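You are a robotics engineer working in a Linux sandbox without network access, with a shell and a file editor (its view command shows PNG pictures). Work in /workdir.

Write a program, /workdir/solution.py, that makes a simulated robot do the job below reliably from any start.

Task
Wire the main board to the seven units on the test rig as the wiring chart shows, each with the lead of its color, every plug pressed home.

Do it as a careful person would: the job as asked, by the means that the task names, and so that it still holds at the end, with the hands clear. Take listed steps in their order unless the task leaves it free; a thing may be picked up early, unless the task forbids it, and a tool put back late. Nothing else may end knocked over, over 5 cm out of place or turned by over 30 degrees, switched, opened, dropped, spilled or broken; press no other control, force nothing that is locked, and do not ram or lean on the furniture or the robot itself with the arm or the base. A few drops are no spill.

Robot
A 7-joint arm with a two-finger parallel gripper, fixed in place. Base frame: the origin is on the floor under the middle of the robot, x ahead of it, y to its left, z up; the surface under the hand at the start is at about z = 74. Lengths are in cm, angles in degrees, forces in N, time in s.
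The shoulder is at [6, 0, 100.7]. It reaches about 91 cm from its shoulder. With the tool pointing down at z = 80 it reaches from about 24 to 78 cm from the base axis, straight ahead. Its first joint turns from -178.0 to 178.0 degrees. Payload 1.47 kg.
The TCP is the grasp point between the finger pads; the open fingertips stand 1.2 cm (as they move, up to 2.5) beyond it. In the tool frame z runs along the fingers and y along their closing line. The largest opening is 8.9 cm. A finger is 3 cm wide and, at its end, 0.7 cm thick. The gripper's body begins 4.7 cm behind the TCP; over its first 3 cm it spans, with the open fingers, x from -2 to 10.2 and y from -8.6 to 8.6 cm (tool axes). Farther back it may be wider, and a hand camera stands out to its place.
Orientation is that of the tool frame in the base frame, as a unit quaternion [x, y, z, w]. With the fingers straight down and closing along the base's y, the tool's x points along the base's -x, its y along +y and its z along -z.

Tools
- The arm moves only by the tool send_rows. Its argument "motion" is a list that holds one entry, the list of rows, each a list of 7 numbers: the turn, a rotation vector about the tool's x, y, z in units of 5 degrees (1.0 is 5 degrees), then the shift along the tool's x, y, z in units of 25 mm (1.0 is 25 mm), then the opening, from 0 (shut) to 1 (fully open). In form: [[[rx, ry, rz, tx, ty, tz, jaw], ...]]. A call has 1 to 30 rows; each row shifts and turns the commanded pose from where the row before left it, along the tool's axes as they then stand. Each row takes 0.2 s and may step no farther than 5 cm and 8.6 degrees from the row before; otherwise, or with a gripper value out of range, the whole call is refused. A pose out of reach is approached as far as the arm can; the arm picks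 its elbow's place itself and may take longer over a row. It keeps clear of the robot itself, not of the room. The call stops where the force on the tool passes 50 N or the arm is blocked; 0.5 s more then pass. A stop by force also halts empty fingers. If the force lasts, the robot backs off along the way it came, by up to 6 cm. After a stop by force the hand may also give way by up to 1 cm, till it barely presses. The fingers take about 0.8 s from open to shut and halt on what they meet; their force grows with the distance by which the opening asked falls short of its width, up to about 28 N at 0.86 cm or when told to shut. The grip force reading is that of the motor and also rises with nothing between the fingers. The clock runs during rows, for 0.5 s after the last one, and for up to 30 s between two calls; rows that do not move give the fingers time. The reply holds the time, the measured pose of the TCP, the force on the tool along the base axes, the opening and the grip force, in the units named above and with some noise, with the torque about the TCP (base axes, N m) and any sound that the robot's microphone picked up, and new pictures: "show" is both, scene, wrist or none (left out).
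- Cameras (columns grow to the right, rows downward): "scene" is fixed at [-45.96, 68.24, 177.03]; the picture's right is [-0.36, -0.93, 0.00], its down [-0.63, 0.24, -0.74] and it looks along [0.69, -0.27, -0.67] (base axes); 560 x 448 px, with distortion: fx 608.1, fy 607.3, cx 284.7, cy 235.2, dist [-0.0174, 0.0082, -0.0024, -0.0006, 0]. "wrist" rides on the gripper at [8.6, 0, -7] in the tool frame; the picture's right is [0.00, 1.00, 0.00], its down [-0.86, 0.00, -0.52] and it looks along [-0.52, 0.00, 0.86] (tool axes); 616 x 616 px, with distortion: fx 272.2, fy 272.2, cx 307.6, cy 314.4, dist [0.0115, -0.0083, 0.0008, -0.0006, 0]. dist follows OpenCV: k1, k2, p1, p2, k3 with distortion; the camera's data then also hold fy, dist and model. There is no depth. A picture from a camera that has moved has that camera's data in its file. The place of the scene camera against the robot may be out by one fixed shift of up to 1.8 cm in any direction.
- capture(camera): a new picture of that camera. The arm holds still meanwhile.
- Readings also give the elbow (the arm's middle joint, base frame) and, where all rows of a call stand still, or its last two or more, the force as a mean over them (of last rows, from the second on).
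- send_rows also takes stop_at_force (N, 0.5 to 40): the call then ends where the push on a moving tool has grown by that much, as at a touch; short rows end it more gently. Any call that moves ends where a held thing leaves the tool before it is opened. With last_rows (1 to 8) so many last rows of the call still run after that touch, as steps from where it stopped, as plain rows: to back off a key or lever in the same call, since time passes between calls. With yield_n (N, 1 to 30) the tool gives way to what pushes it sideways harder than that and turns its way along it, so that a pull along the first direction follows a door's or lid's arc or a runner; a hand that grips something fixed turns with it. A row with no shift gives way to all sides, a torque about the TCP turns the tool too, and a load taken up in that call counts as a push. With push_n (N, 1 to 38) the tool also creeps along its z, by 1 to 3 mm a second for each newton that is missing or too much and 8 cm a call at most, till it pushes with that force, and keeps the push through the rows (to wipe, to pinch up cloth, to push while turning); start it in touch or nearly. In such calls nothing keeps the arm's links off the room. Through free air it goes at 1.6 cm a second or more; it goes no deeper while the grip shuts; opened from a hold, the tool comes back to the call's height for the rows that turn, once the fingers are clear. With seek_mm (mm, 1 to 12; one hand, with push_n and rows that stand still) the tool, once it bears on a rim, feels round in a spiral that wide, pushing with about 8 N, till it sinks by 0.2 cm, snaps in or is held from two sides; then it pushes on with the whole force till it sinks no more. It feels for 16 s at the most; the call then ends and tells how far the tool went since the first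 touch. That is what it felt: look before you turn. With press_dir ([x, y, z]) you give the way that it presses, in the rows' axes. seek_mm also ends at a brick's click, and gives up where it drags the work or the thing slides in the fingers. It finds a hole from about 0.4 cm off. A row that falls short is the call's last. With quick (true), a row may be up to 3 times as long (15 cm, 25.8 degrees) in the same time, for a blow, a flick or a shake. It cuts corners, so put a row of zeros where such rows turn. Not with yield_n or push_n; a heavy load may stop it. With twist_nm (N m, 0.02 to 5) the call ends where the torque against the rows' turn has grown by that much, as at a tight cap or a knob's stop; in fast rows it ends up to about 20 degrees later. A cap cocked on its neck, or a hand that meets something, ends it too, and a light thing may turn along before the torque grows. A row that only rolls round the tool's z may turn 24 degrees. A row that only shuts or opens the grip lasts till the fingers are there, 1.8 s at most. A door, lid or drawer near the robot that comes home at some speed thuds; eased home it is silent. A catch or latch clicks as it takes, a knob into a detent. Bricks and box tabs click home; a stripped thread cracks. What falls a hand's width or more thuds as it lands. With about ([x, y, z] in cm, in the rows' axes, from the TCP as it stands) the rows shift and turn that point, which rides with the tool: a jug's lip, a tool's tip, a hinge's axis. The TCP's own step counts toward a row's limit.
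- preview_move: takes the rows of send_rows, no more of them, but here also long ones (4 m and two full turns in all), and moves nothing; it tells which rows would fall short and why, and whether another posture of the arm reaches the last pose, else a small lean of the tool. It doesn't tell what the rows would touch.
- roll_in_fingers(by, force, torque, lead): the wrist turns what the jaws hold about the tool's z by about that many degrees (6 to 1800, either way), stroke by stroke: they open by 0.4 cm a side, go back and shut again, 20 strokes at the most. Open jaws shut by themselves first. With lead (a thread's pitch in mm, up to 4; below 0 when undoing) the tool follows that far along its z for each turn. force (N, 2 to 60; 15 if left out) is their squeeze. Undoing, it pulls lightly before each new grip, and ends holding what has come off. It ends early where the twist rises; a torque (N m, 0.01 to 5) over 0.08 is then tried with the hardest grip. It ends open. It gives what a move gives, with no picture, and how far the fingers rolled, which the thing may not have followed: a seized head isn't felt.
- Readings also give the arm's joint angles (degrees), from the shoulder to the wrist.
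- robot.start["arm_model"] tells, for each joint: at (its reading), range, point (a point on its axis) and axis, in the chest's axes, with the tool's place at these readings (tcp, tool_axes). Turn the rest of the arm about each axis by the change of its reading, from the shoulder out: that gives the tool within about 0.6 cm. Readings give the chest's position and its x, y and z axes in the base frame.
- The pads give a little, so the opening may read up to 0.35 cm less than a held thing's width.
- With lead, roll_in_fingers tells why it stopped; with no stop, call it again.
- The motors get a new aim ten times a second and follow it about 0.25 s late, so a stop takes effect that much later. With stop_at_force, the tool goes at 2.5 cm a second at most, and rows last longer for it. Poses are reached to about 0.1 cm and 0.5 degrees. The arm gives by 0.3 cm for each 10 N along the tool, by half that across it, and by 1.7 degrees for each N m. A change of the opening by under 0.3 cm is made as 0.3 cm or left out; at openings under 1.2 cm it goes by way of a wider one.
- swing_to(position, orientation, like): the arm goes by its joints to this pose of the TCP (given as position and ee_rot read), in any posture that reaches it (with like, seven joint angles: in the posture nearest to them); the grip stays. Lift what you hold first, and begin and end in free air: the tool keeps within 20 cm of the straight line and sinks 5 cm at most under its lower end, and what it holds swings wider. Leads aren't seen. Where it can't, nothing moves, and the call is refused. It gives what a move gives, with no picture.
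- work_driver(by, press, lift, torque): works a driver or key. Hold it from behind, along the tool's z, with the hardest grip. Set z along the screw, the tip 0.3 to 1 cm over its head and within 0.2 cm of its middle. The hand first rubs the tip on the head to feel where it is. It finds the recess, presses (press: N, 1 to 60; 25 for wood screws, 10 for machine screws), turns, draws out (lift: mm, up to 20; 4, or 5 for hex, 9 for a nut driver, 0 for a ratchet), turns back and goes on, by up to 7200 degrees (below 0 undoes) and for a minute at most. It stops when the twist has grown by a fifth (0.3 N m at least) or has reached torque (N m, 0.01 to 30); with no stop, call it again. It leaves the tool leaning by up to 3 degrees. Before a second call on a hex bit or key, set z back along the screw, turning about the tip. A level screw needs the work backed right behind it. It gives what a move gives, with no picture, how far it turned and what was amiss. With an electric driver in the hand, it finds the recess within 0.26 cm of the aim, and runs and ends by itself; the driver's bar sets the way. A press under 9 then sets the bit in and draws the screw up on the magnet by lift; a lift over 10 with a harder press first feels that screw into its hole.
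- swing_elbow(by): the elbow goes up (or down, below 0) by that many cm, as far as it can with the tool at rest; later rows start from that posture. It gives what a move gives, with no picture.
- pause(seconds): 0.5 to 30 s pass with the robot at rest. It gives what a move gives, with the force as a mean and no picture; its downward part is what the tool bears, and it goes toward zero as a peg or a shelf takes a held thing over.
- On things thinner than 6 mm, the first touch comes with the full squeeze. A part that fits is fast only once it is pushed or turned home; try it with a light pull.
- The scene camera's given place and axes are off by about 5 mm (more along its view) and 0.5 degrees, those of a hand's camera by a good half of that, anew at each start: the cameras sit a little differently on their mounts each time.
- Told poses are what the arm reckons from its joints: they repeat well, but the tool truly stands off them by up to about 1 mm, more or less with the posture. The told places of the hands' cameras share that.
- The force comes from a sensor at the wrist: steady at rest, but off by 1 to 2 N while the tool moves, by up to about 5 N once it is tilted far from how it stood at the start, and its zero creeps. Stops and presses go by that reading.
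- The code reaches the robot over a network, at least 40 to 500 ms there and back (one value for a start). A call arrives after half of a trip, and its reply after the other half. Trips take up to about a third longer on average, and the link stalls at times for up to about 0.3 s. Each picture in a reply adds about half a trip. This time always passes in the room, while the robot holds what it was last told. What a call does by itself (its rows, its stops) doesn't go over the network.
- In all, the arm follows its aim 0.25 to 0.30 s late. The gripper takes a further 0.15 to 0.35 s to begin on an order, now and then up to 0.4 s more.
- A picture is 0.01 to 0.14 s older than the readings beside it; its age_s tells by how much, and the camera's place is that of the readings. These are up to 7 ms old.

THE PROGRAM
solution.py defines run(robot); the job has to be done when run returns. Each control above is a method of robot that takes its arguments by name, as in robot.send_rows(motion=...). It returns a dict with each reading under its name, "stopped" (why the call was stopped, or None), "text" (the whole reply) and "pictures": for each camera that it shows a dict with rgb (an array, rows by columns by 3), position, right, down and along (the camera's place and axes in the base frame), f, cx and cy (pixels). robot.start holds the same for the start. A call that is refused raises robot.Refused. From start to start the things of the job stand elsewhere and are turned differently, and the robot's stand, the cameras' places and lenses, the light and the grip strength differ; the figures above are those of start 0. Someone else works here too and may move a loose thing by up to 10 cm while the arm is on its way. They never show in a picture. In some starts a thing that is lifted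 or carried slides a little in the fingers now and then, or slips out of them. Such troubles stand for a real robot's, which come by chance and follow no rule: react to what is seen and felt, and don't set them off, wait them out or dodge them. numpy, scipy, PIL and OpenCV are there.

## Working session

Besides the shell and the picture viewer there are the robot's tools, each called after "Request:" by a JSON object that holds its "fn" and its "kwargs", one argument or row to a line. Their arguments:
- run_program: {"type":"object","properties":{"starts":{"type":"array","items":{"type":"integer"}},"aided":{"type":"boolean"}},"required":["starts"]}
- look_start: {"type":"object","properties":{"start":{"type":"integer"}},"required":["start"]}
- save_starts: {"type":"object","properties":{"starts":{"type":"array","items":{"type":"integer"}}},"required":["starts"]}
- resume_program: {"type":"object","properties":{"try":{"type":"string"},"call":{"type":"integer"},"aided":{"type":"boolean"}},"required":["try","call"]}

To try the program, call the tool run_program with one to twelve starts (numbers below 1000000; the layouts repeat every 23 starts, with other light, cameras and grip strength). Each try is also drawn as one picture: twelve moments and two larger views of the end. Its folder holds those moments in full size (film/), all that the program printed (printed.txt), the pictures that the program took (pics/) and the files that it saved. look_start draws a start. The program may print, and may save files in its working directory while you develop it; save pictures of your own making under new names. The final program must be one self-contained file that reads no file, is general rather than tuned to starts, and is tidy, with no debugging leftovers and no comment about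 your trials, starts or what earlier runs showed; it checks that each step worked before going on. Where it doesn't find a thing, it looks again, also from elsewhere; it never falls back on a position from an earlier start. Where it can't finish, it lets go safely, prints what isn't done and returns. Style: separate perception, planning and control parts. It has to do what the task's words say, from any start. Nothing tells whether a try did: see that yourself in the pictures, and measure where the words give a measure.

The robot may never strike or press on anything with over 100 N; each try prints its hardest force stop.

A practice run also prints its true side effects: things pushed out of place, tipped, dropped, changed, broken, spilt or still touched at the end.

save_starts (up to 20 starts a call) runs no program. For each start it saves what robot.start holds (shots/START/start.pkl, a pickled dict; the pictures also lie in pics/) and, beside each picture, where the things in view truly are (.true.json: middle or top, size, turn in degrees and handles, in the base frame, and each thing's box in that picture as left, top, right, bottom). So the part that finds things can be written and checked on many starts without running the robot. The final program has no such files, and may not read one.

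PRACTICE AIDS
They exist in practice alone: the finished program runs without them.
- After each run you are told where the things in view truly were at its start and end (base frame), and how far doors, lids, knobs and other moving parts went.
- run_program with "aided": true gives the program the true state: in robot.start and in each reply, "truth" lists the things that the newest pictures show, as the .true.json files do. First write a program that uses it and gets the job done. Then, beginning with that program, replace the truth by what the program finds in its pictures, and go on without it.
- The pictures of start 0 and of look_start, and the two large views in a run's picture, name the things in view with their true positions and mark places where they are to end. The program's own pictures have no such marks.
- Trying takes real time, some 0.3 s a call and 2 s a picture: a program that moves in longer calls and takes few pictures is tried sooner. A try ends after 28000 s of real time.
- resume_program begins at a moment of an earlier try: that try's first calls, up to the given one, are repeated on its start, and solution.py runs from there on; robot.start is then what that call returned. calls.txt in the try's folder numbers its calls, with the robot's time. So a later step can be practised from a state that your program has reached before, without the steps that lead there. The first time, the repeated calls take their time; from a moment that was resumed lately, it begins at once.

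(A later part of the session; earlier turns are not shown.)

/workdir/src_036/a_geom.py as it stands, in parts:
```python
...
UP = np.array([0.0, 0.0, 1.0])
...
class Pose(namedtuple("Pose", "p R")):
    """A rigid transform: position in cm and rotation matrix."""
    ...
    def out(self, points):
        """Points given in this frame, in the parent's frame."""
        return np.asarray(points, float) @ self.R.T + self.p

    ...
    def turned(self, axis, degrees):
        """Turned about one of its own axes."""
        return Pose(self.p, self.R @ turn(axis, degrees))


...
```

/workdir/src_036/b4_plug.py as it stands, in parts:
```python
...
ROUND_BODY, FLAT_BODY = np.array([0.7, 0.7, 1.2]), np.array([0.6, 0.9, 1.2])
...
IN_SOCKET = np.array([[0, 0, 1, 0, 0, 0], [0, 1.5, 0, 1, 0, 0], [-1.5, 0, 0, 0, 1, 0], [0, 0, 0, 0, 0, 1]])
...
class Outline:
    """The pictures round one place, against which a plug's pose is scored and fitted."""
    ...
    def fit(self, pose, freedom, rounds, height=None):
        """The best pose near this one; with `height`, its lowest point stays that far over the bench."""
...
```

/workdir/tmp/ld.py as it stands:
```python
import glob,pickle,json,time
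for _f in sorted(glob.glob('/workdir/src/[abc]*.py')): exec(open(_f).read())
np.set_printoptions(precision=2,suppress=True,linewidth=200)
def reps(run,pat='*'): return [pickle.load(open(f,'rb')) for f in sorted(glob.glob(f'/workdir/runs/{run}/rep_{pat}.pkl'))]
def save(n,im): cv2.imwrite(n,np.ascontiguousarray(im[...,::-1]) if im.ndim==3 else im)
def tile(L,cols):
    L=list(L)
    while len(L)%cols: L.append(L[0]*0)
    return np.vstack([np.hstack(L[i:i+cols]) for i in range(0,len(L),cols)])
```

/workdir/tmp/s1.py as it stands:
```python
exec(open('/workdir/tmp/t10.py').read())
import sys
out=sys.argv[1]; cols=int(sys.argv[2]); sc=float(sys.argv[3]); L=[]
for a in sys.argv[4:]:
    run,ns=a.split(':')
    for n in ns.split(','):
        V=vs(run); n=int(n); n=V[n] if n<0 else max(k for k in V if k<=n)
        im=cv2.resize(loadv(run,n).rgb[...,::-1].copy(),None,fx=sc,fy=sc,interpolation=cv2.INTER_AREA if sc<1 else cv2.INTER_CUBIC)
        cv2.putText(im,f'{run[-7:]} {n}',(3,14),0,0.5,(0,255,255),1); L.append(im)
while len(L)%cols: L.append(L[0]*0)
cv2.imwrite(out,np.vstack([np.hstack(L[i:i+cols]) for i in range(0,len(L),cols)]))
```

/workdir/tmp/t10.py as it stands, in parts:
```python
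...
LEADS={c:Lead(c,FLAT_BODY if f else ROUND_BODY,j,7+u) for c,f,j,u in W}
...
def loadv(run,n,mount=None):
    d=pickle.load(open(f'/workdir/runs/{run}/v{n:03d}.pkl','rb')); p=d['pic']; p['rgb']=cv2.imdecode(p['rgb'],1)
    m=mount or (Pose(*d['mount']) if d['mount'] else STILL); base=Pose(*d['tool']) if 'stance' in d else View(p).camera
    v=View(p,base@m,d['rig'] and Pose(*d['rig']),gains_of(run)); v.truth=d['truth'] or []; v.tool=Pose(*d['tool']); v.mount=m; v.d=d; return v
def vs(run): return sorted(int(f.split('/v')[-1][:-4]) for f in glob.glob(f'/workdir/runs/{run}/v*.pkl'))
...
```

View /workdir/tmp/a.png

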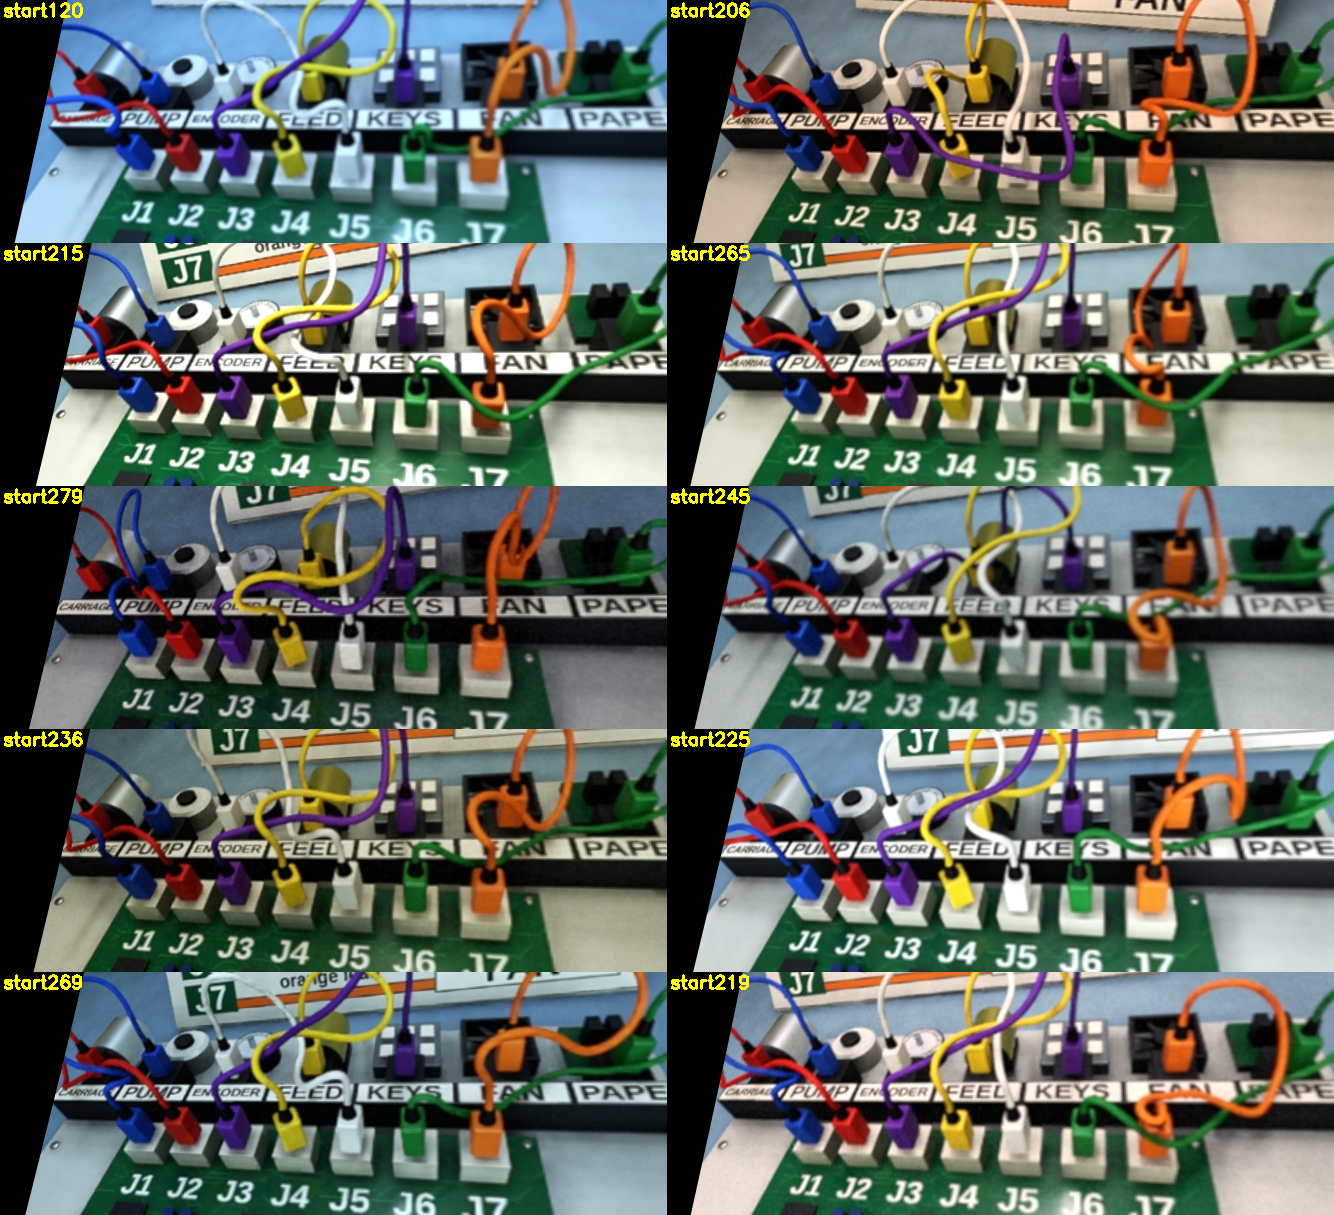

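```bash
cd /workdir && cat > tmp/t150.py <<'E'
exec(open('/workdir/tmp/t10.py').read())
import sys
for run in sys.argv[1:]:
    views=[loadv(run,n) for n in vs(run)[-5:]]; S=views[0].d['seated']; out=[]
    for lead in LEADS.values():
        for socket in (lead.board,lead.unit):
            seat=Pose(*S[socket]); rough, fine = (Outline(views, lead, seat.p, pitch) for pitch in (0.2, 0.1))
            pose = fine.fit(min((rough.fit(seat.turned(UP, roll), IN_SOCKET, 3) for roll in ((0,) if lead.body is FLAT_BODY else (0, 30, 60))), key=rough.cost), IN_SOCKET, 5)
            out.append(f'{pose.p[2]-seat.p[2]:5.2f}')
    print(run[4:].ljust(9),' '.join(out[0::2]),' | ',' '.join(out[1::2]),flush=True)
E
(python tmp/t150.py 040_start{120,206,215,265,279,245,236,225,269,219} > tmp/o1 & python tmp/t150.py 035_start{115,117,118,119,121,123,124,125,126,128,134} > tmp/o2; wait); echo "          blue red purple yellow white green orange"; cat tmp/o1 tmp/o2;  r(){ awk -F'[][ ]' -v a=$2 -v b=$3 '$2>=a && $2<=b' runs/040_start$1/log.txt | grep -v -E "scan|  press" | cut -c1-${4:-190}; echo; }; r 279 420 470; r 279 735 800; r 120 700 800; r 225 635 735
```

```text
          blue red purple yellow white green orange
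start120   0.25  0.24  0.32  0.13  0.01  0.10  0.08  |   0.05  0.48 -0.09 -0.06  0.17 -0.01 -0.06
start206   0.14  0.15  0.15 -0.08  0.14  0.12  0.08  |   0.01  0.13 -0.04  0.01  0.09  0.02  0.08
start215   0.19  0.28  0.32  0.07  0.06  0.16 -0.04  |   0.10  0.07  0.17 -0.10  0.13  0.02 -0.01
start265   0.28  0.32  0.38  0.12  0.01  0.17  0.02  |  -0.01  0.24 -0.05 -0.01  0.16 -0.03 -0.11
start279   0.04  0.02  0.20 -0.13 -0.08  0.01  0.03  |   0.09  0.01 -0.15 -0.15  0.12 -0.15 -0.08
start245   0.18  0.17  0.22  0.11 -0.08  0.24  0.14  |  -0.08  0.01 -0.19  0.18  0.08 -0.16 -0.03
start236   0.09  0.13  0.18 -0.02  0.04  0.11 -0.00  |  -0.04 -0.05 -0.25 -0.24  0.11 -0.01  0.03
start225   0.08  0.09  0.17 -0.03  0.00  0.05  0.01  |  -0.06 -0.04 -0.16 -0.24  0.20 -0.22 -0.31
start269   0.11  0.14  0.21  0.04  0.02  0.11  0.05  |  -0.06  0.09  0.06 -0.31  0.24 -0.19  0.11
start219   0.14  0.19  0.30  0.12  0.04  0.19  0.23  |  -0.06  0.15 -0.13  0.04  0.14  0.08 -0.03
start115   0.18  0.17  0.29  0.07  0.06  0.14 -0.05  |   0.10  0.07 -0.21 -0.07  0.11 -0.24 -0.12
start117   0.16  0.21  0.25 -0.10  0.06  0.14  0.07  |  -0.21 -0.01 -0.50  0.04  0.12  0.00 -0.07
start118   0.08  0.06  0.15 -0.04  0.11  0.12 -0.03  |   0.11 -0.17 -0.28 -0.16  0.09 -0.07  0.16
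start119   0.06  0.05  0.12 -0.10 -0.00  0.11  0.05  |  -0.06  0.06 -0.33 -0.15  0.17  0.05 -0.07
start121   0.11  0.14  0.21  0.01  0.32  0.16 -0.05  |  -0.13  0.00 -0.10 -0.24  0.12 -0.05  0.30
start123   0.17  0.22  0.25  0.01  0.13  0.12 -0.01  |   0.04  0.01 -0.11 -0.10  0.17 -0.01 -0.11
start124   0.14  0.17  0.25  0.03  0.06  0.22  0.01  |  -0.06 -0.05  0.05  0.07  0.26 -0.31  0.13
start125   0.05  0.08  0.13 -0.02 -0.03  0.04  0.01  |   0.03 -0.04 -0.11 -0.32  0.07 -0.26 -0.14
start126   0.02  0.03  0.04  0.15  0.19 -0.01  0.06  |  -0.00 -0.05 -0.07 -0.12  0.11  0.06  0.03
start128   0.12  0.14  0.20  0.02 -0.02  0.08 -0.11  |   0.03 -0.08 -0.21 -0.31  0.14 -0.05 -0.14
start134   0.16  0.22  0.33  0.17 -0.07  0.35  0.18  |   0.03  0.10  0.08 -0.11  0.22 -0.05 -0.19
[424 746s]   inspect yellow [-13.1  -8.3   1.2] [-57.  27.  93.] h 0.0 
[434 764s]   grasped lean 61 w 1.4 open 3.0 tipx -0.15 width 1.41 N 28.1 
[437 769s]   carried side -90 w 1.44 
[455 797s]   HOME off [ 0.01 -0.01 -0.03]
[458 802s]   HOOK [-0.1  2.2 11.7] [ 3.59  0.11 -7.26] [-1.5  1.3 -3.2]
[462 808s]   HOOK [-0.  -0.9 10.4] [0.31 0.13 0.01] [ 0.   2.1 -1.2]
[468 819s] == connect_board red

[743 1307s]   grasped lean 67 w 1.4 open 3.0 tipx -0.87 width 1.41 N 28.2 
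[746 1313s]   carried side -90 w 1.41 
[766 1344s]   HOME off [ 0.04 -0.09 -0.03]
[769 1349s]   HOOK [12.8  3.5 11.6] [ 2.71 -0.01 -7.36] [-0.  -0.3 -3. ]
[773 1355s]   HOOK [12.8  0.4 10.3] [ 0.36  0.02 -0.16] [ 0.2  1.2 -1.8]
[777 1359s]   HOOK [12.8  0.8 11.8] [ 2.68  0.02 -7.2 ] [ 0.   1.  -3.2]
[784 1373s] == press_again green
[796 1395s]   clasp moved [-0.02  0.05 -0.02] [ 0.3  0.2 -0.1] [-0.1, -0.5, -0.8]
[796 1395s]   took seated green 5 lean 50 w 1.2 open 2.7 tipx -0.68 side 270 width 1.22

[709 1508s]   grasped lean 59 w 1.4 open 3.0 tipx -1.00 width 1.4 N 23.9 
[712 1514s]   carried side -90 w 1.4 
[730 1549s]   HOME off [-0.02  0.   -0.12]
[733 1555s]   HOOK [12.8  2.8 11.6] [ 3.97  0.   -7.38] [-0.3 -0.1 -0.1]
[737 1562s]   HOOK [12.8  0.  10.2] [ 0.56  0.03 -0.15] [-0.2  0.8  0.1]
[741 1567s]   HOOK [12.8  0.7 10.8] [ 4.44  0.03 -8.27] [-0.2  0.1  1. ]
[745 1572s]   HOOK [10.7  1.  10.1] [ 0.05 -1.85 -0.13] [ 1.4  0.6 -0.4]
[749 1577s]   HOOK [11.5  0.7 10.5] [ 4.42 -0.09 -8.49] [ 0.3  0.6 -1. ]
[753 1584s]   HOOK [15.  1. 10.] [ 0.13  0.5  -0.08] [-1.4 -0.1 -1.2]
[757 1589s]   HOOK [14.2  0.9 10.4] [ 4.62  0.07 -8.65] [-0.5 -0.5  0.6]
[761 1595s]   HOOK [16.1  1.1  9.8] [ 0.04  2.05 -0.14] [-1.4 -0.3 -0.1]
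[765 1600s]   HOOK [15.3  0.8 10.3] [ 4.51  0.09 -8.69] [-0.7 -0.  -0.1]
[769 1606s]   HOOK [15.3 -0.5  9.9] [ 2.42  0.13 -0.12] [-1.   1.   0.1]
[773 1611s]   HOOK [15.2 -0.  10.3] [ 4.71  0.17 -8.69] [-1.3  1.  -0.7]
[777 1618s]   HOOK [11.7  0.2 10. ] [-0.05 -0.42 -0.01] [2.1 1.  0.7]
[781 1623s]   HOOK [12.5  0.1 10.2] [ 4.78  0.01 -8.79] [-0.   0.2  1.1]
[785 1628s]   HOOK [12.5 -0.4  9.7] [ 3.33 -0.03 -0.09] [1.2 1.3 0.7]
[789 1634s]   >  heard pop, thud F [-0.3, 0.3, 1.1] w 2.21

[635 1125s]   inspect orange [ -4.  -11.1   1.5] [-85.  39. 128.] h 0.0 
[646 1150s]   grasped lean 66 w 1.4 open 3.0 tipx -0.67 width 1.4 N 26.2 
[649 1156s]   carried side -90 w 1.4 
[666 1184s]   HOME off [-0.03 -0.03 -0.01]
[669 1193s]   HOOK [12.8  3.3 11.8] [ 2.78  0.02 -7.22] [ 0.3 -0.4 -2.2]
[673 1199s]   HOOK [12.8  0.3 10.2] [ 0.46  0.1  -0.13] [ 0.6  1.  -0.5]
[677 1202s]   HOOK [12.9  0.8 11. ] [ 3.02 -0.06 -7.98] [1.  0.4 0.3]
[681 1207s]   HOOK [10.6  1.2 10.2] [ 0.03 -1.77 -0.05] [ 2.3  0.9 -0.1]
[685 1210s]   HOOK [11.5  0.9 10.8] [ 3.09 -0.05 -8.17] [ 0.7  0.5 -0.4]
[689 1216s]   HOOK [15.3  1.1 10.2] [-0.03  0.12 -0.17] [-0.8  0.2 -2.2]
[693 1220s]   HOOK [14.4  1.  10.6] [ 3.14  0.01 -8.4 ] [-0.   0.3 -1.5]
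[697 1224s]   HOOK [16.2  1.2 10.1] [ 0.04  2.23 -0.08] [-0.4  0.2 -0.9]
[701 1228s]   HOOK [15.4  1.  10.6] [ 3.19  0.02 -8.38] [-0.3  0.3 -1.3]
[705 1233s]   HOOK [15.3 -0.6 10.1] [ 2.22  0.13 -0.07] [-0.2  1.2 -0.7]
[709 1236s]   HOOK [15.2  0.  10.6] [ 3.3   0.02 -8.35] [-0.2  1.2 -1.4]
[713 1242s]   HOOK [11.8  0.1 10.1] [ 0.01 -0.44 -0.05] [ 2.6  0.6 -0.6]
[717 1245s]   HOOK [12.5 -0.1 10.6] [ 3.23 -0.07 -8.34] [ 1.4  0.8 -0.1]
[721 1249s]   HOOK [12.6 -1.  10.1] [ 2.93 -0.01 -0.13] [1.5 1.2 0. ]
[725 1253s]   >  heard pop, thud F [0.2, -0.9, 0.3] w 2.2
```

```bash
cd /workdir && python tmp/s1.py tmp/a.png 4 0.56 040_start120:702,713,720,736 040_start225:636,650,657,672 040_start279:735,747,754,772 040_start279:425,438,445,461
```

```text
(no output)
```

View /workdir/tmp/a.png

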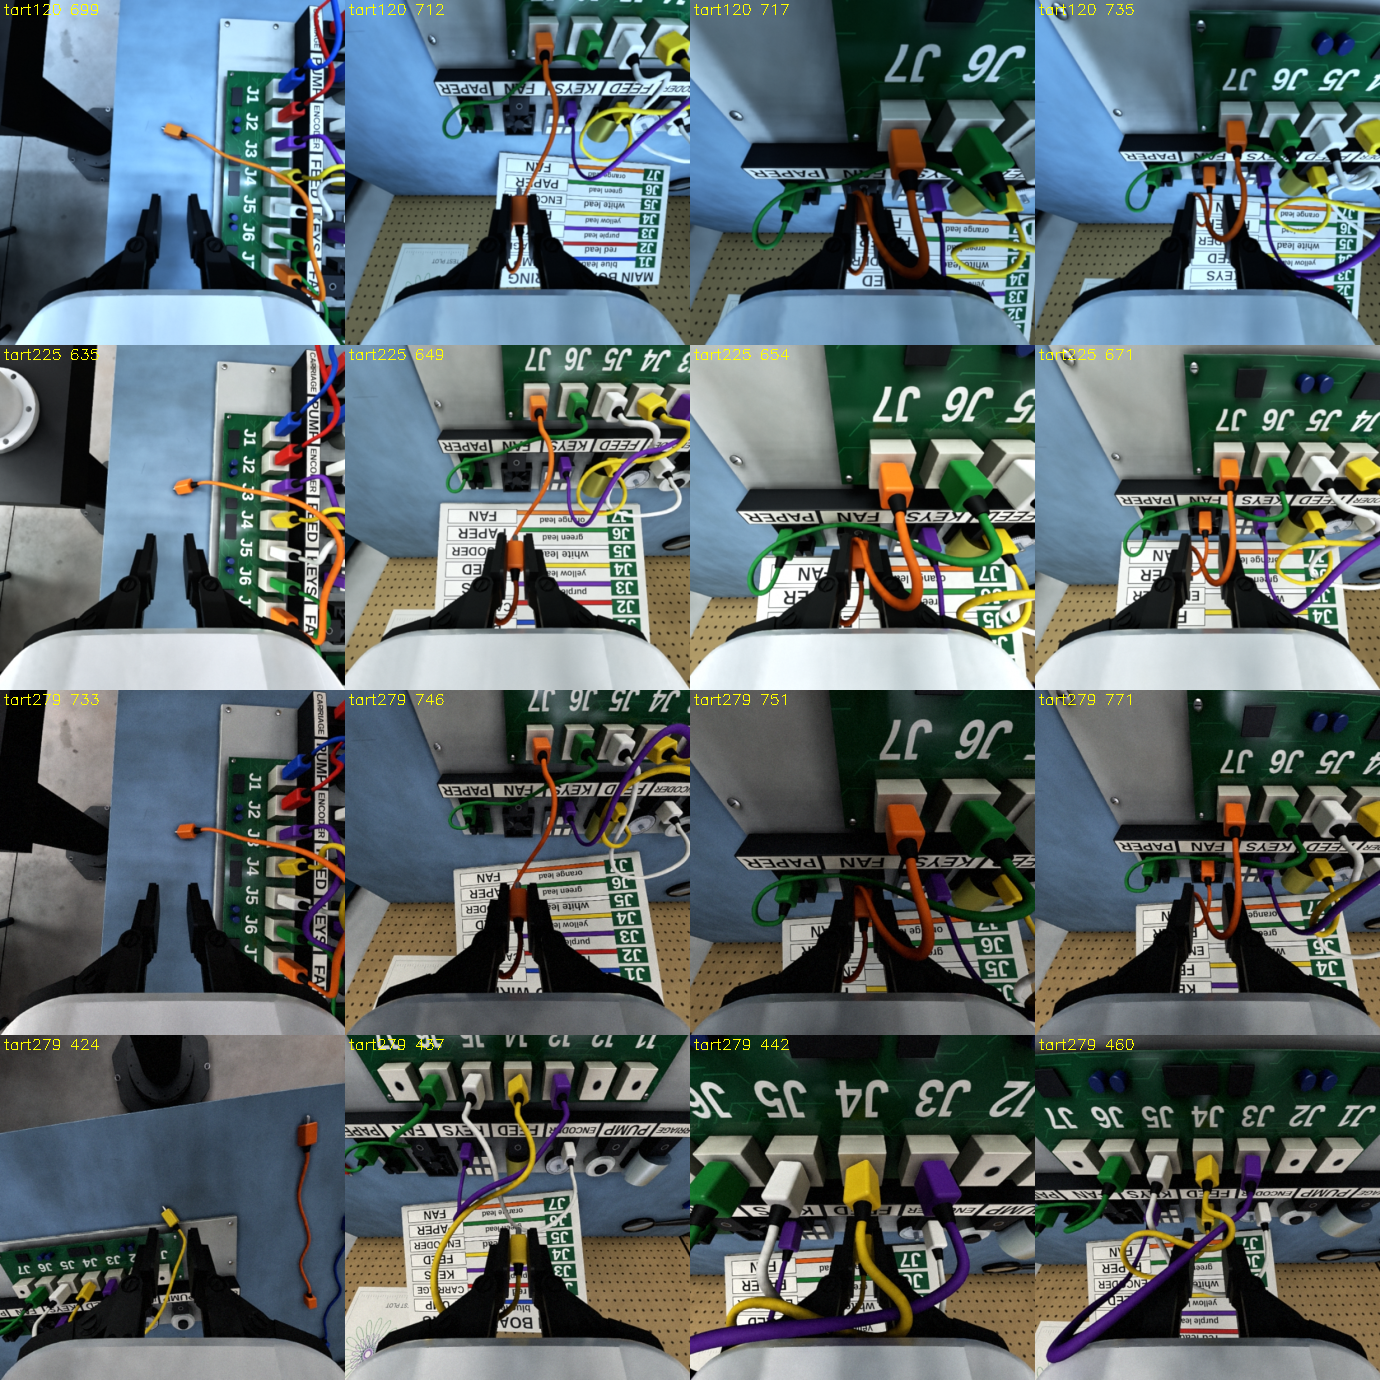

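```bash
cd /workdir; ls; cat mk.sh; wc -l src/*; diff -r src src_036 && echo same
```

```text
__pycache__
mk.sh
pics
runs
shots
solution.py
src
src_013
src_015
src_018
src_021
src_022
src_024
src_025
src_026
src_028
src_032
src_033
src_035
src_036
start0
tmp
#!/bin/bash
# usage: mk.sh [dev]
cd /workdir; cat src/[a-e]*.py > solution.py; [ -n "$1" ] && cat tmp/$1.py >> solution.py; python -m py_compile solution.py && wc -l solution.py
   125 src/a_geom.py
   107 src/b1_view.py
   128 src/b2_rig.py
    82 src/b3_chart.py
   293 src/b4_plug.py
   206 src/c_kin.py
   330 src/c_plan.py
   166 src/d_arm.py
   624 src/e_job.py
  2061 total
same
```

```bash
cd /workdir; cat src/e_job.py
```

```text
# ---------------------------------------------------------------- control: the job

# Places on the bench, in the rig's frame, over which loose leads are looked for.
SIDES, STRIP = ((-36, 6), (36, 6)), (0, -10)
SEARCH_SPOTS = SIDES + (STRIP, (-48, -8), (48, -8), (-44, 24), (44, 24))
# How a hand that has caught on a cord tries to get free: a heading in the rig's frame to step to, and a roll.
ESCAPES = ((-90, 0), (180, 0), (0, 35), (0, 0), (-90, -70), (180, 0), (-90, 35))
MOST_STEPS = 16
SWAY_TIME = 3.0     # seconds for a hanging lead to come to rest

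Sighting = namedtuple("Sighting", "pose crowded")


class Record:
    """What is known of one lead."""

    def __init__(self):
        self.buried = 0.0       # how much of its cord lies under others
        self.steps = 0          # steps in all
        self.begin()

    def begin(self):
        """Starts afresh when one of its plugs has gone in or come out."""
        self.plugs = []         # sightings of its free plugs
        self.handled = None     # where the plug that was held last has been laid down
        self.tries = 0          # steps since then
        self.laid = 0           # how many of these laid it down anew
        self.stuck = 0          # setbacks in a row
        self.tried = []         # the tool's poses in the grips that have been tried since then


class Bench:
    """Looks at the bench and keeps what is known of it."""

    def __init__(self, arm, room, told_camera):
        self.arm, self.room = arm, room
        self.told_mount = self.mount = arm.pose.inverse() @ told_camera
        self.rig, self.gains, self.leads = None, 1.0, []
        self.seated = {}        # socket: the pose of the plug in it
        self.doubts = set()     # sockets whose plugs may have come loose
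        self.pops = 0           # how many of the pops that were heard are accounted for
        self.records = {colour: Record() for colour in (*HUES, "white")}

    def look(self):
        picture = self.arm.picture()
        return View(picture, self.arm.pose @ self.mount, self.rig, self.gains)

    def view(self, target, distance, side=90, tilt=-10, rolls=(0,)):
        """A picture of a place in the rig's frame, from about the direction asked for."""
        facing = heading(self.rig.R[:, 0]) + side
        self.arm.reach_any([gaze(self.rig.out(target), distance + back, facing + aside, tilt + lean, above=15, roll=roll)]
                           for back in (0, 5) for aside in (0, 25, -25) for lean in (0, -12, 12) for roll in rolls)
        return self.look()

    def find_rig(self, views):
        """Finds the rig and the chart roughly, in these views or else in new ones."""
        for bearing in (0, 40, -40, None):
            self.rig, score = max([(locate_board(view)) for view in views] + [(None, 0)], key=lambda item: item[1])
            if score > 0.3:
                break
            if bearing is None:
                raise Setback("the main board was not found")
            self.arm.reach_any([[gaze(above(45 * level(bearing), 0), 48, bearing, -10)]])
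            views = [View(self.arm.picture(camera)) for camera in ("wrist", "scene")]
        furnish(self.room, self.rig)
        chart, score = max((locate_chart(view, self.rig) for view in views), key=lambda item: item[1])
        if score > 0.65:
            put_chart(self.room, chart, 3.0)
        else:
            self.room.put("chart", self.rig.at([0, 14, 0]).turned([1, 0, 0], 60), [-32, 0, -12], [32, 34, 0])

    def survey(self, views, aside):
        """Measures the rig, the camera's mount and the arm, and reads the chart; `aside` shifts the viewpoints."""
        self.find_rig(views)
        top = self.view([aside, 3, 3.7], 24, tilt=-12 + aside)
        views, stances = [top], [self.arm.stance]
        self.rig, score = align_row(top, self.rig)
        if score < 0.4:
            raise Setback("the board's sockets were not found")
        front, front_stance = self.view([aside, 22, 13], 36 - abs(aside) / 2, tilt=-35), self.arm.stance
        for side in (0, -90, 180):
            with contextlib.suppress(Setback):
                views.append(self.view([0, 3, 3.7], 22, side + 3 * aside, 25))
                stances.append(self.arm.stance)
        model = self.arm.planner.kinematics
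        rig, mount, offsets, slots, agreeing = calibrate(views, stances, model, self.rig, self.told_mount)
        if agreeing < 3:
            raise Setback("the views of the sockets disagree")
        self.rig, self.mount, self.arm.offsets = rig, mount, offsets
        furnish(self.room, self.rig)
        front.camera, self.gains = model.true_pose(front_stance, offsets) @ mount, colour_gains(views, self.rig)
        chart, score = locate_chart(front, self.rig)
        wiring, sureness = read_chart(front, chart, top, self.rig, self.gains)
        if score < 0.55 or sureness < 0.2:
            raise Setback("the chart could not be read")
        put_chart(self.room, chart, 0.3)
        self.leads = [Lead(colour, FLAT_BODY if slots[board] + slots[COUNT + place] > 0 else ROUND_BODY, board, COUNT + place)
                      for board, (colour, place) in enumerate(wiring)]

    def in_the_open(self, place, view):
        """Whether a place is on the bench, off the rig, and not hidden from this view."""
        along, away, _ = self.rig.into(place)
        sight = place + np.linspace(0, 1, 40)[:, None] * (view.camera.p - place)
        return abs(along) < 64 and -26 < away < 42 and self.room.box_gap(sight).min() > 0

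    def ends(self, lead):
        """The sockets in which the lead's plugs are seated."""
        return [socket for socket in (lead.board, lead.unit) if socket in self.seated]

    def loose(self, but=None):
        return [lead for lead in self.leads if not self.ends(lead) and lead is not but]

    def scan(self, spot):
        """Updates what is known of the loose leads round a place on the bench.

        A plug that doesn't show is kept in mind if it is far off, or if its lead's other plug lies unmoved."""
        view = self.view([*spot, 0], 39, tilt=-18)
        for lead in self.loose():
            record, others = self.records[lead.colour], self.loose(but=lead)
            seen = lying_plugs(view, lead, self.in_the_open)
            gaps = [min((np.linalg.norm(plug.pose.p - pose.p) for pose in seen), default=np.inf) for plug in record.plugs]
            unseen = [plug for plug, gap in zip(record.plugs, gaps)
                      if gap > 11 and (min(gaps) < 1 or np.linalg.norm(self.rig.into(plug.pose.p)[:2] - spot) > 22)]
            record.plugs = ([Sighting(pose, crowded(view, pose, others)) for pose in seen] + unseen)[:2]
            if len(seen) == 2:
                record.buried = buried_length(view, lead, seen, others)

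    def search(self, lead):
        """Looks for a loose lead anew: where it was last seen, all over the bench, and on the rig."""
        record = self.records[lead.colour]
        last = [self.rig.into(plug.pose.p)[:2] for plug in record.plugs]
        spots = sorted(SEARCH_SPOTS, key=lambda spot: np.linalg.norm(np.mean(last, axis=0) - spot) if last else spot != STRIP)
        record.plugs, record.buried = [], 0.0
        for count, spot in enumerate(dict.fromkeys([spots[0], STRIP] + spots)):
            with contextlib.suppress(Setback):
                self.scan(spot)
            if len(record.plugs) >= (2 if count < 3 else 1):
                return
        for along in (0, -14, 14):
            with contextlib.suppress(Setback):
                plug = self.inspect(lead, self.rig.out([along, 4, 3]), heading(-self.rig.R[:, 1]),
                                    lambda point: all(np.linalg.norm(point - seen.pose.p) > 3 for seen in record.plugs))
                record.plugs += [] if plug is None else [Sighting(plug, False)]
            if len(record.plugs) == 2:
                break
        if not record.plugs:
            raise Setback(f"the {lead.colour} lead was not found")

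    def inspect(self, lead, place, side, allowed):
        """The exact pose of the lead's plug near a place, from two close views; None if there is none."""
        def possible(point, view):
            return allowed(point) and (on_rig(self.rig, point) or self.in_the_open(point, view))

        for _ in range(3):
            way = self.arm.reach_any(stereo_ways(place, side))
            views = [self.look()]
            self.arm.move(way[1:])
            views.append(self.look())
            found = standing_plugs(views, lead, possible)
            if not found:
                side += 50
            elif np.linalg.norm(found[0].p - place) < 8:
                return found[0]
            else:
                place = found[0].p
        return None

    def loose_plug(self, lead, seen):
        """The exact pose of a loose lead's plug that was seen from afar; it may have been moved since."""
        side = heading(seen.R[:, 2]) + 30 * (self.records[lead.colour].tries % 3)
        reach = 3 if on_rig(self.rig, seen.p) else 12
        plug = self.inspect(lead, seen.p, side, lambda point: np.linalg.norm(point - seen.p) < reach)
        if plug is None:
            raise Setback(f"the {lead.colour} plug is not where it was")
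        return plug

    def free_plug(self, lead, socket):
        """The exact pose of the free plug of a lead that is seated in this socket; None if it isn't found."""
        record, anchor = self.records[lead.colour], self.seated[socket]
        along = self.rig.into(anchor.p)[0]
        outward = np.sign(anchor.R[:, 0] @ self.rig.R[:, 0] + 0.3 * np.sign(along + 1))
        spots = [(along - 14 * outward, -13, 1), (along + 12 * outward, -13, 1), (along - 9, 3, 3), (along + 9, 3, 3)]
        for place in [plug.pose.p for plug in record.plugs[:1]] + list(self.rig.out(spots)):
            with contextlib.suppress(Setback):
                plug = self.inspect(lead, place, heading(place - anchor.p) + 40 * (record.tries % 3),
                                    lambda point: 2.5 < np.linalg.norm(point - anchor.p) < 32)
                if plug is not None:
                    record.plugs = [Sighting(plug, False)]
                    return plug
        record.plugs = []
        return None

    def clutter(self, lead, free):
        """The room in detail round a free plug: with other leads' loose plugs and, if it stands on end, its cord's arch."""
        room = in_detail(self.room, self.rig)
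        for socket in self.ends(lead) if dip_of(free) > 53 else ():
            room.put("arch", Pose(free.p, axes(UP, self.seated[socket].p - free.p)), [7, -4, 0], [14, 4, 10])
        for other in self.loose(but=lead):
            for index, plug in enumerate(self.records[other.colour].plugs):
                put_plug(room, (other.colour, index), other, plug.pose)
        return room

    def tail(self, lead, plug):
        """Where a loose lead's other plug is."""
        others = [other.pose.p for other in self.records[lead.colour].plugs if np.linalg.norm(other.pose.p - plug.p) > 11]
        return others[0] if others else plug.out([0, 0, -28])

    def enter(self, lead, socket, plug):
        self.seated[socket] = plug
        put_plug(self.room, socket, lead, plug)
        if len(self.ends(lead)) == 2:
            put_arch(self.arm.planner.arches, self.rig, lead)
        self.records[lead.colour].begin()

    def strike(self, lead, socket):
        del self.seated[socket], self.room.boxes[socket]
        self.records[lead.colour].begin()

    def strain(self, place):
        """A cord has been pulled at near this place, which may have levered the board's plugs there up."""
        self.doubts |= {socket for socket in range(COUNT) if abs(self.rig.into(place)[0] - SOCKETS[socket, 0]) < 6}

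    def unexplained_pops(self):
        return self.arm.sounds.count("pop") - self.pops

    def check(self):
        """Looks at the seated plugs and strikes off those that have come out.

        One that shows poorly is in doubt, and so are the least clear ones if more were heard to pop than are missing."""
        views = []
        for along, distance, tilt in ((-12, 26, -12), (0, 26, -12), (12, 26, -12), (8, 27, -42), (-8, 27, -42)):
            with contextlib.suppress(Setback):
                views.append(self.view([along, 3.5, 4], distance, tilt=tilt, rolls=(0, 90, -90)))
        if len(views) < 2:
            raise Setback("the plugs could not be checked")
        mouths = [(index, slot) for view in views for index, _, slot in spot_mouths(view, self.rig, 0.2)]
        scores = sorted(((presence(views, lead, socket, self.seated[socket], mouths), socket, lead)
                         for lead in self.leads for socket in self.ends(lead)), key=lambda item: item[0])
        for rank, (score, socket, lead) in enumerate(scores):
            if score < -1.5:
                self.strike(lead, socket)
            elif score < (0.45 if rank < self.unexplained_pops() else -0.2):
                self.doubts.add(socket)
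        self.pops += self.unexplained_pops()


class Hand:
    """Takes, carries, plugs in and lets go of one plug at a time."""

    def __init__(self, arm, bench):
        self.arm, self.bench = arm, bench
        self.grip = None        # while a plug is in the fingers
        self.trail = []         # the tool's poses since it took the plug off the bench

    def plans(self, lead, plug, manner, ways_for):
        """Grips on a plug, each with a whole tool path that the arm can follow, the safest first."""
        tried = self.bench.records[lead.colour].tried
        candidates = [grip for grip in grips(lead, plug, manner, self.bench.clutter(lead, plug))
                      if all(apart(grip.plug @ grip.hold, tool) > 0.8 for tool in tried)][:10]
        for reserve, grip in itertools.product((1.5, 0.4), candidates):
            tool = grip.plug @ grip.hold
            if not len(self.arm.planner.starts(self.arm.q, [tool.moved(8 * UP), tool], reserve)):
                continue
            for way in itertools.islice(ways_for(grip), 5):
                path = [tool.moved(8 * UP), tool] + tool_path(grip, way)
                if len(self.arm.planner.starts(self.arm.q, [raised(tool)] + path, reserve)):
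                    yield grip, path, reserve

    def take(self, lead, plug, manner, ways_for):
        """Takes a free plug in a grip and posture that suit one of the ways; tells whether there are any."""
        for grip, path, reserve in itertools.islice(self.plans(lead, plug, manner, ways_for), 4):
            self.arm.opening = grip.opening
            if self.arm.reach(path, reserve):
                self.bench.records[lead.colour].tried.append(path[1])
                self.grasp(lead, grip)
                return True
        return False

    def grasp(self, lead, grip):
        """Closes in on a free plug, following it if it has shifted, and shuts the fingers on it."""
        def followed():
            seen = follow_plug(self.bench.look(), lead, grip.plug, grip.width)
            if on_rig(self.bench.rig, grip.plug.p):
< truncated lines 286-322 >
... ways):
        """Takes the held plug along a way that the arm can follow, to just over its end, and returns that end."""
        ways = list(ways)
        for reserve, way in itertools.product((0.0, -1.5), ways):
            path = tool_path(self.grip, way)
            if self.arm.can_follow(path, reserve):
                poses = subdivide(self.arm.pose, path[:len(way) - 1], 2.2, 7.0)
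                hanging = max((count for count, pose in enumerate(poses, 1)
                               if (pose @ self.grip.hold.inverse()).p[2] > BENCH_Z + HANG_HEIGHT - 0.5), default=0)
                try:
                    if hanging:
                        self.arm.move(poses[:hanging])
                        self.arm.wait(SWAY_TIME)
                    self.arm.move(poses[hanging:])
                finally:
                    if self.trail:
                        self.trail += poses[:np.argmin([apart(pose, self.arm.pose) for pose in poses]) + 1]
                if not self.holding():
                    raise Setback("the plug slipped from the fingers")
                return way[-1]
        raise Setback("the arm finds no way on with the plug")

    def holding(self):
        return self.grip is not None and self.arm.width > self.grip.width - 0.25

    def peck(self, seat, tool):
        """Tries the held plug's pin on the socket till it sinks in; tells whether it snapped home.

        A pin that has touched down too early is likely to have slid in the fingers, and gets only a few tries."""
        tip, clear = self.grip.hold.into(PIN_TIP), UP * (self.arm.pose.p[2] - tool.p[2])
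        rocks = rocking(seat, self.grip, self.bench.room)
        for offset in pecks()[:7 if clear[2] > PIN_LENGTH + 0.75 else None]:
            aim = tool.moved(seat.R[:, :2] @ offset)
            self.arm.move([self.arm.pose.moved(UP * (aim.p + clear - self.arm.pose.p)), aim.moved(clear)])
            heard = len(self.arm.sounds)
            sunk, left = self.arm.press(tip, aim.out(tip), seat.R[:, 0], rocks)
            if "snap" in self.arm.sounds[heard:]:
                return True
            if left < -0.2 or left + sunk < 0.3 or not self.holding():
                raise Setback("the plug has given way in the fingers")
            if sunk > 0.3:
                return False
        raise Setback("the plug did not go into its socket")

    def insert(self, seat):
        """Puts the held plug into its socket, till it is heard to snap home.

        One that is in but not home is drawn out again, and its pin sweeps away any cord that lies under it."""
        arm, tool, room = self.arm, pressing_pose(seat, self.grip), in_detail(self.bench.room, self.bench.rig)
        over = tool.moved(UP * (PIN_LENGTH + 1.0))
        for again in (False, True, True):
            if again:
                arm.move([arm.pose.moved(UP * (over.p - arm.pose.p)), over], step=0.4)
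            else:
                arm.move([*winding(seat, self.grip, room, np.linspace(8.0, 2.0, 21)), over], step=2.5)
            arm.feel(tool.moved(UP * 0.3), 0.16, 3)
            touch = max(arm.pose.p[2] - tool.p[2], PIN_LENGTH - 0.1)
            arm.move([tool.moved(UP * (touch + 0.3))])
            if again:
                arm.move([*winding(seat, self.grip, room, touch + np.r_[np.full(9, 0.22), np.linspace(0.5, 1.5, 8)]),
                          tool.moved(UP * (touch + 0.3))], step=1.0)
            if self.peck(seat, tool):
                return
        raise Setback("the plug did not go home")

    def press_again(self, lead, socket):
        """Feels for a plug in its socket and pushes it home; one that isn't there is struck off."""
        try:
            self.take_seated(lead, socket, lambda grip: [[grip.plug]])
        except Setback:
            if self.arm.width < lead.body[0]:
                self.bench.strike(lead, socket)
            raise
        seat = self.grip.plug
        self.arm.press(self.grip.hold.into(PIN_TIP), seat.out(PIN_TIP) - 0.2 * UP, seat.R[:, 0], (), aligned=True)
        self.let_go()

    def let_go(self):
        """Leaves a plug that stands upright."""
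        self.arm.jaws(self.arm.width + 0.8)
        self.grip, self.trail = None, []
        self.draw_back()
        self.arm.rise()

    def among_cords(self):
        tool = self.arm.pose
        return bool(self.bench.seated) and on_rig(self.bench.rig, tool.p) and tool.p[2] < BENCH_Z + 14 and tool.R[2, 2] < -0.6

    def draw_back(self, height=CORD_HEIGHT):
        """Draws the hand out from among the cords. Where it catches on one, it eases off and steps aside."""
        arm = self.arm
        arm.move([arm.pose.at([0, 0, -4])], step=1.5)
        lowest = arm.pose
        for count, (side, roll) in enumerate(ESCAPES):
            if not arm.feel(withdrawal(arm.pose, height)[0], 0.3, 3.5):
                break
            if count:
                self.bench.strain(lowest.p)
            aside = self.bench.rig.R @ level(side)
            arm.move([arm.pose.at([0, 0, np.clip(arm.pose.p[2] - lowest.p[2], 0.5, 3)])], step=1.0)
            if arm.feel(arm.pose.moved(4 * aside).turned(UP, roll), 0.3, 3.5):
                arm.move([arm.pose.moved(-0.8 * aside)])

    def set_down(self, tool):
        """Lowers the held plug onto the bench, lets go and lifts the hand."""
        self.arm.feel(tool, 0.5, 4)
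        self.arm.jaws(self.arm.width + 1.6)
        self.grip, self.trail = None, []
        self.arm.move([self.arm.pose.moved(3 * UP), raised(self.arm.pose.moved(3 * UP))], step=3.0)

    def recover(self):
        """After a setback: a held plug goes back where it came from, and the hand goes up."""
        with contextlib.suppress(Setback):
            if self.holding() and self.trail:
                if len(self.trail) > 1:
                    self.arm.move([self.arm.pose.moved(2 * UP)], step=1.0)
                    if self.among_cords():
                        self.draw_back(min(CORD_HEIGHT, self.trail[-1].p[2] - BENCH_Z))
                    self.arm.move(self.trail[:0:-1])
                return self.set_down(self.trail[0])
        with contextlib.suppress(Setback):
            if self.holding() and self.arm.pose.p[2] > BENCH_Z + 10:
                self.arm.feel(Pose(above(self.arm.pose.p, 3), self.arm.pose.R), 0.5, 4)
        with contextlib.suppress(Setback):
            if self.arm.opening < self.arm.width:
                self.arm.jaws(max(self.arm.width + 1.0, 2.4))
            self.grip, self.trail = None, []
            self.arm.move([self.arm.pose.moved(1.5 * UP)], step=1.0)
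            if self.among_cords():
                self.draw_back()
            self.arm.rise()


class Job:
    """Surveys the rig and connects the leads one by one."""

    def __init__(self, robot):
        self.start_views = [View(robot.start["pictures"][camera]) for camera in ("wrist", "scene")]
        self.room = Room()
        self.arm = Arm(robot, self.room)
        self.bench = Bench(self.arm, self.room, self.start_views[0].camera)
        self.hand = Hand(self.arm, self.bench)

    def plug_in(self, lead, socket, ways_for):
        grip = self.hand.grip
        if grip.width > 1.5 and self.arm.width > grip.width + 0.08:
            raise Setback(f"the flat {lead.colour} plug sits askew in the fingers")
        seat = self.hand.carry(ways_for(grip))
        self.hand.insert(seat)
        self.bench.enter(lead, socket, seat)
        self.hand.let_go()

    def lay_down(self, lead, ways_for):
        """Lays the held plug down in front of the rig, from where it is easy to take."""
        record, end = self.bench.records[lead.colour], self.hand.carry(ways_for(self.hand.grip))
        self.hand.set_down(end @ self.hand.grip.hold)
        record.plugs, record.handled, record.laid = [Sighting(end, False)], end.p, record.laid + 1

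    def connect_board(self, lead):
        """Plugs a loose lead into the board, or lays it out first where neither plug can go there directly."""
        bench, record = self.bench, self.bench.records[lead.colour]
        if record.tries or not record.plugs:
            bench.search(lead)

        def lifted(grip):
            return hoist(bench.rig, grip.plug, bench.tail(lead, grip.plug))

        def to_board(grip):
            return ways_to_board(bench.rig, lead, grip, lifted(grip), self.room, record.laid < 2)

        def to_bench(grip):
            return ways_to_bench(bench.rig, lead, grip, lifted(grip))

        def drawback(plug):
            """A cord keeps a curl behind the plug that it has hung from, so that plug should not become its tail."""
            return -plug.R[:, 2] @ plug.p if record.handled is None else np.linalg.norm(plug.p - record.handled)

        rounds = (record.tries - bool(record.laid)) // 2
        plugs = sorted(record.plugs, key=lambda plug: (plug.crowded, (-1) ** rounds * drawback(plug.pose)))
        options = [(plug, to_plug_in(plug.pose, record.stuck), to_board) for plug in plugs
                   if (plug.crowded and not record.laid) == (record.stuck % 3 == 2)]
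        options += [(plug, to_carry(plug.crowded), to_bench) for plug in plugs]
        for plug, manner, ways_for in options:
            if any(self.hand.plans(lead, plug.pose, manner, ways_for)):
                if self.hand.take(lead, bench.loose_plug(lead, plug.pose), manner, ways_for):
                    return self.plug_in(lead, lead.board, to_board) if ways_for is to_board else self.lay_down(lead, to_bench)
        raise Setback(f"no plug of the {lead.colour} lead can be taken")

    def connect_other_end(self, lead, anchor):
        """Takes a half-connected lead's free plug to its socket, or else to a better place, or else starts over.

        A plug that points back at the seated one has a loop in its cord, which is drawn out first."""
        bench, record = self.bench, self.bench.records[lead.colour]
        socket = lead.board + lead.unit - anchor

        def across(grip):
            return ways_across(bench.rig, lead, grip, anchor, socket, self.room, record.laid < 3)

        def aside(grip):
            return ways_aside(bench.rig, lead, grip, anchor)

        plug = bench.free_plug(lead, anchor) if record.tries % 10 < 9 else None
        if plug is not None:
            looped = plug.R[:, 2] @ unit((bench.seated[anchor].p - plug.p) * [1, 1, 0]) > 0.35 and not record.laid
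            options = [(to_plug_in(plug, record.stuck), across)] if record.stuck % 3 < 2 else []
            options.insert(0 if looped else 1, (to_carry(record.tries % 2), aside))
            for manner, ways_for in options:
                if self.hand.take(lead, plug, manner, ways_for):
                    return self.plug_in(lead, socket, across) if ways_for is across else self.lay_down(lead, aside)
        if record.stuck < 2 and record.tries < 9:
            raise Setback(f"the free {lead.colour} plug cannot be taken")
        self.start_over(lead, anchor)

    def start_over(self, lead, socket):
        """Pulls a half-connected lead out again and lays it out in front of the rig."""
        def to_bench(grip):
            return ways_to_bench(self.bench.rig, lead, grip, hoist(self.bench.rig, grip.plug, grip.plug.p))

        self.hand.take_seated(lead, socket, to_bench)
        self.bench.strike(lead, socket)
        self.bench.pops += 1
        self.lay_down(lead, to_bench)

    def next_lead(self):
        """A half-connected lead comes first. The hand needs free sockets on the outer side of a flat plug, so these
        go next, from the middle of the board's row to one end and then to the other. The round ones fill the row up."""
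        bench = self.bench

        def order(lead):
            record, offset = bench.records[lead.colour], lead.board - COUNT // 2
            in_front = any(abs(bench.rig.into(plug.pose.p)[0]) < 17 for plug in record.plugs)
            hindered = record.buried > 0.25 or all(plug.crowded for plug in record.plugs)
            flat = lead.body is FLAT_BODY
            return (not bench.ends(lead), record.tries // 6, not flat, flat and offset < 0,
                    abs(offset) if flat else 0 if in_front else 1 + abs(offset) + 0.8 * hindered)

        return min((lead for lead in self.unfinished() if bench.records[lead.colour].steps < MOST_STEPS),
                   key=order, default=None)

    def unfinished(self):
        return [lead for lead in self.bench.leads if len(self.bench.ends(lead)) < 2]

    @contextlib.contextmanager
    def attempt(self, subject):
        """Runs a step; after a setback the hand lets go safely."""
        try:
            yield
        except (Setback, ValueError, cv2.error, self.arm.robot.Refused) as setback:
            print(f"{subject}: {setback}")
            self.hand.recover()

    def secure(self, look):
        """Checks the seated plugs, if asked to `look`, and pushes those that are in doubt home again.

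        Tells whether they were all seen to be in."""
        bench, seen = self.bench, False
        with self.attempt("check"):
            if look:
                bench.check()
                seen = True
        doubts, bench.doubts = bench.doubts.intersection(bench.seated), set()
        for lead in bench.leads:
            for socket in doubts.intersection(bench.ends(lead)):
                with self.attempt(f"{lead.colour} lead"):
                    self.hand.press_again(lead, socket)
        return seen and not doubts

    def connect_all(self):
        bench, stale = self.bench, set(SIDES)
        while (lead := self.next_lead()) is not None:
            record, ends = bench.records[lead.colour], bench.ends(lead)
            if stale and not ends:
                with self.attempt("bench"):
                    bench.scan(stale.pop())
                continue
            places = [bench.rig.into(plug.pose.p)[0] for plug in record.plugs] if not ends else []
            stale |= {side for side in SIDES if any(abs(along - side[0]) < 18 for along in places)}
            laid = record.laid
            with self.attempt(f"{lead.colour} lead"):
                self.connect_other_end(lead, ends[0]) if ends else self.connect_board(lead)
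            record.steps += 1
            if ends == bench.ends(lead):
                record.tries += 1
                record.stuck = record.stuck + 1 if record.laid == laid else 0
            self.secure(look=bench.unexplained_pops() > 0)

    def work(self):
        for aside in (0, 5, -5, 9):
            with self.attempt("rig"):
                self.bench.survey(self.start_views if aside in (0, 5) else [], aside)
                break
        else:
            return print("Not done: no lead is connected.")
        for _ in range(3):
            self.connect_all()
            if self.secure(look=True) and self.next_lead() is None:
                break
        for lead in self.unfinished():
            print(f"Not done: the {lead.colour} lead from J{lead.board + 1}.")


def run(robot):
    Job(robot).work()
```

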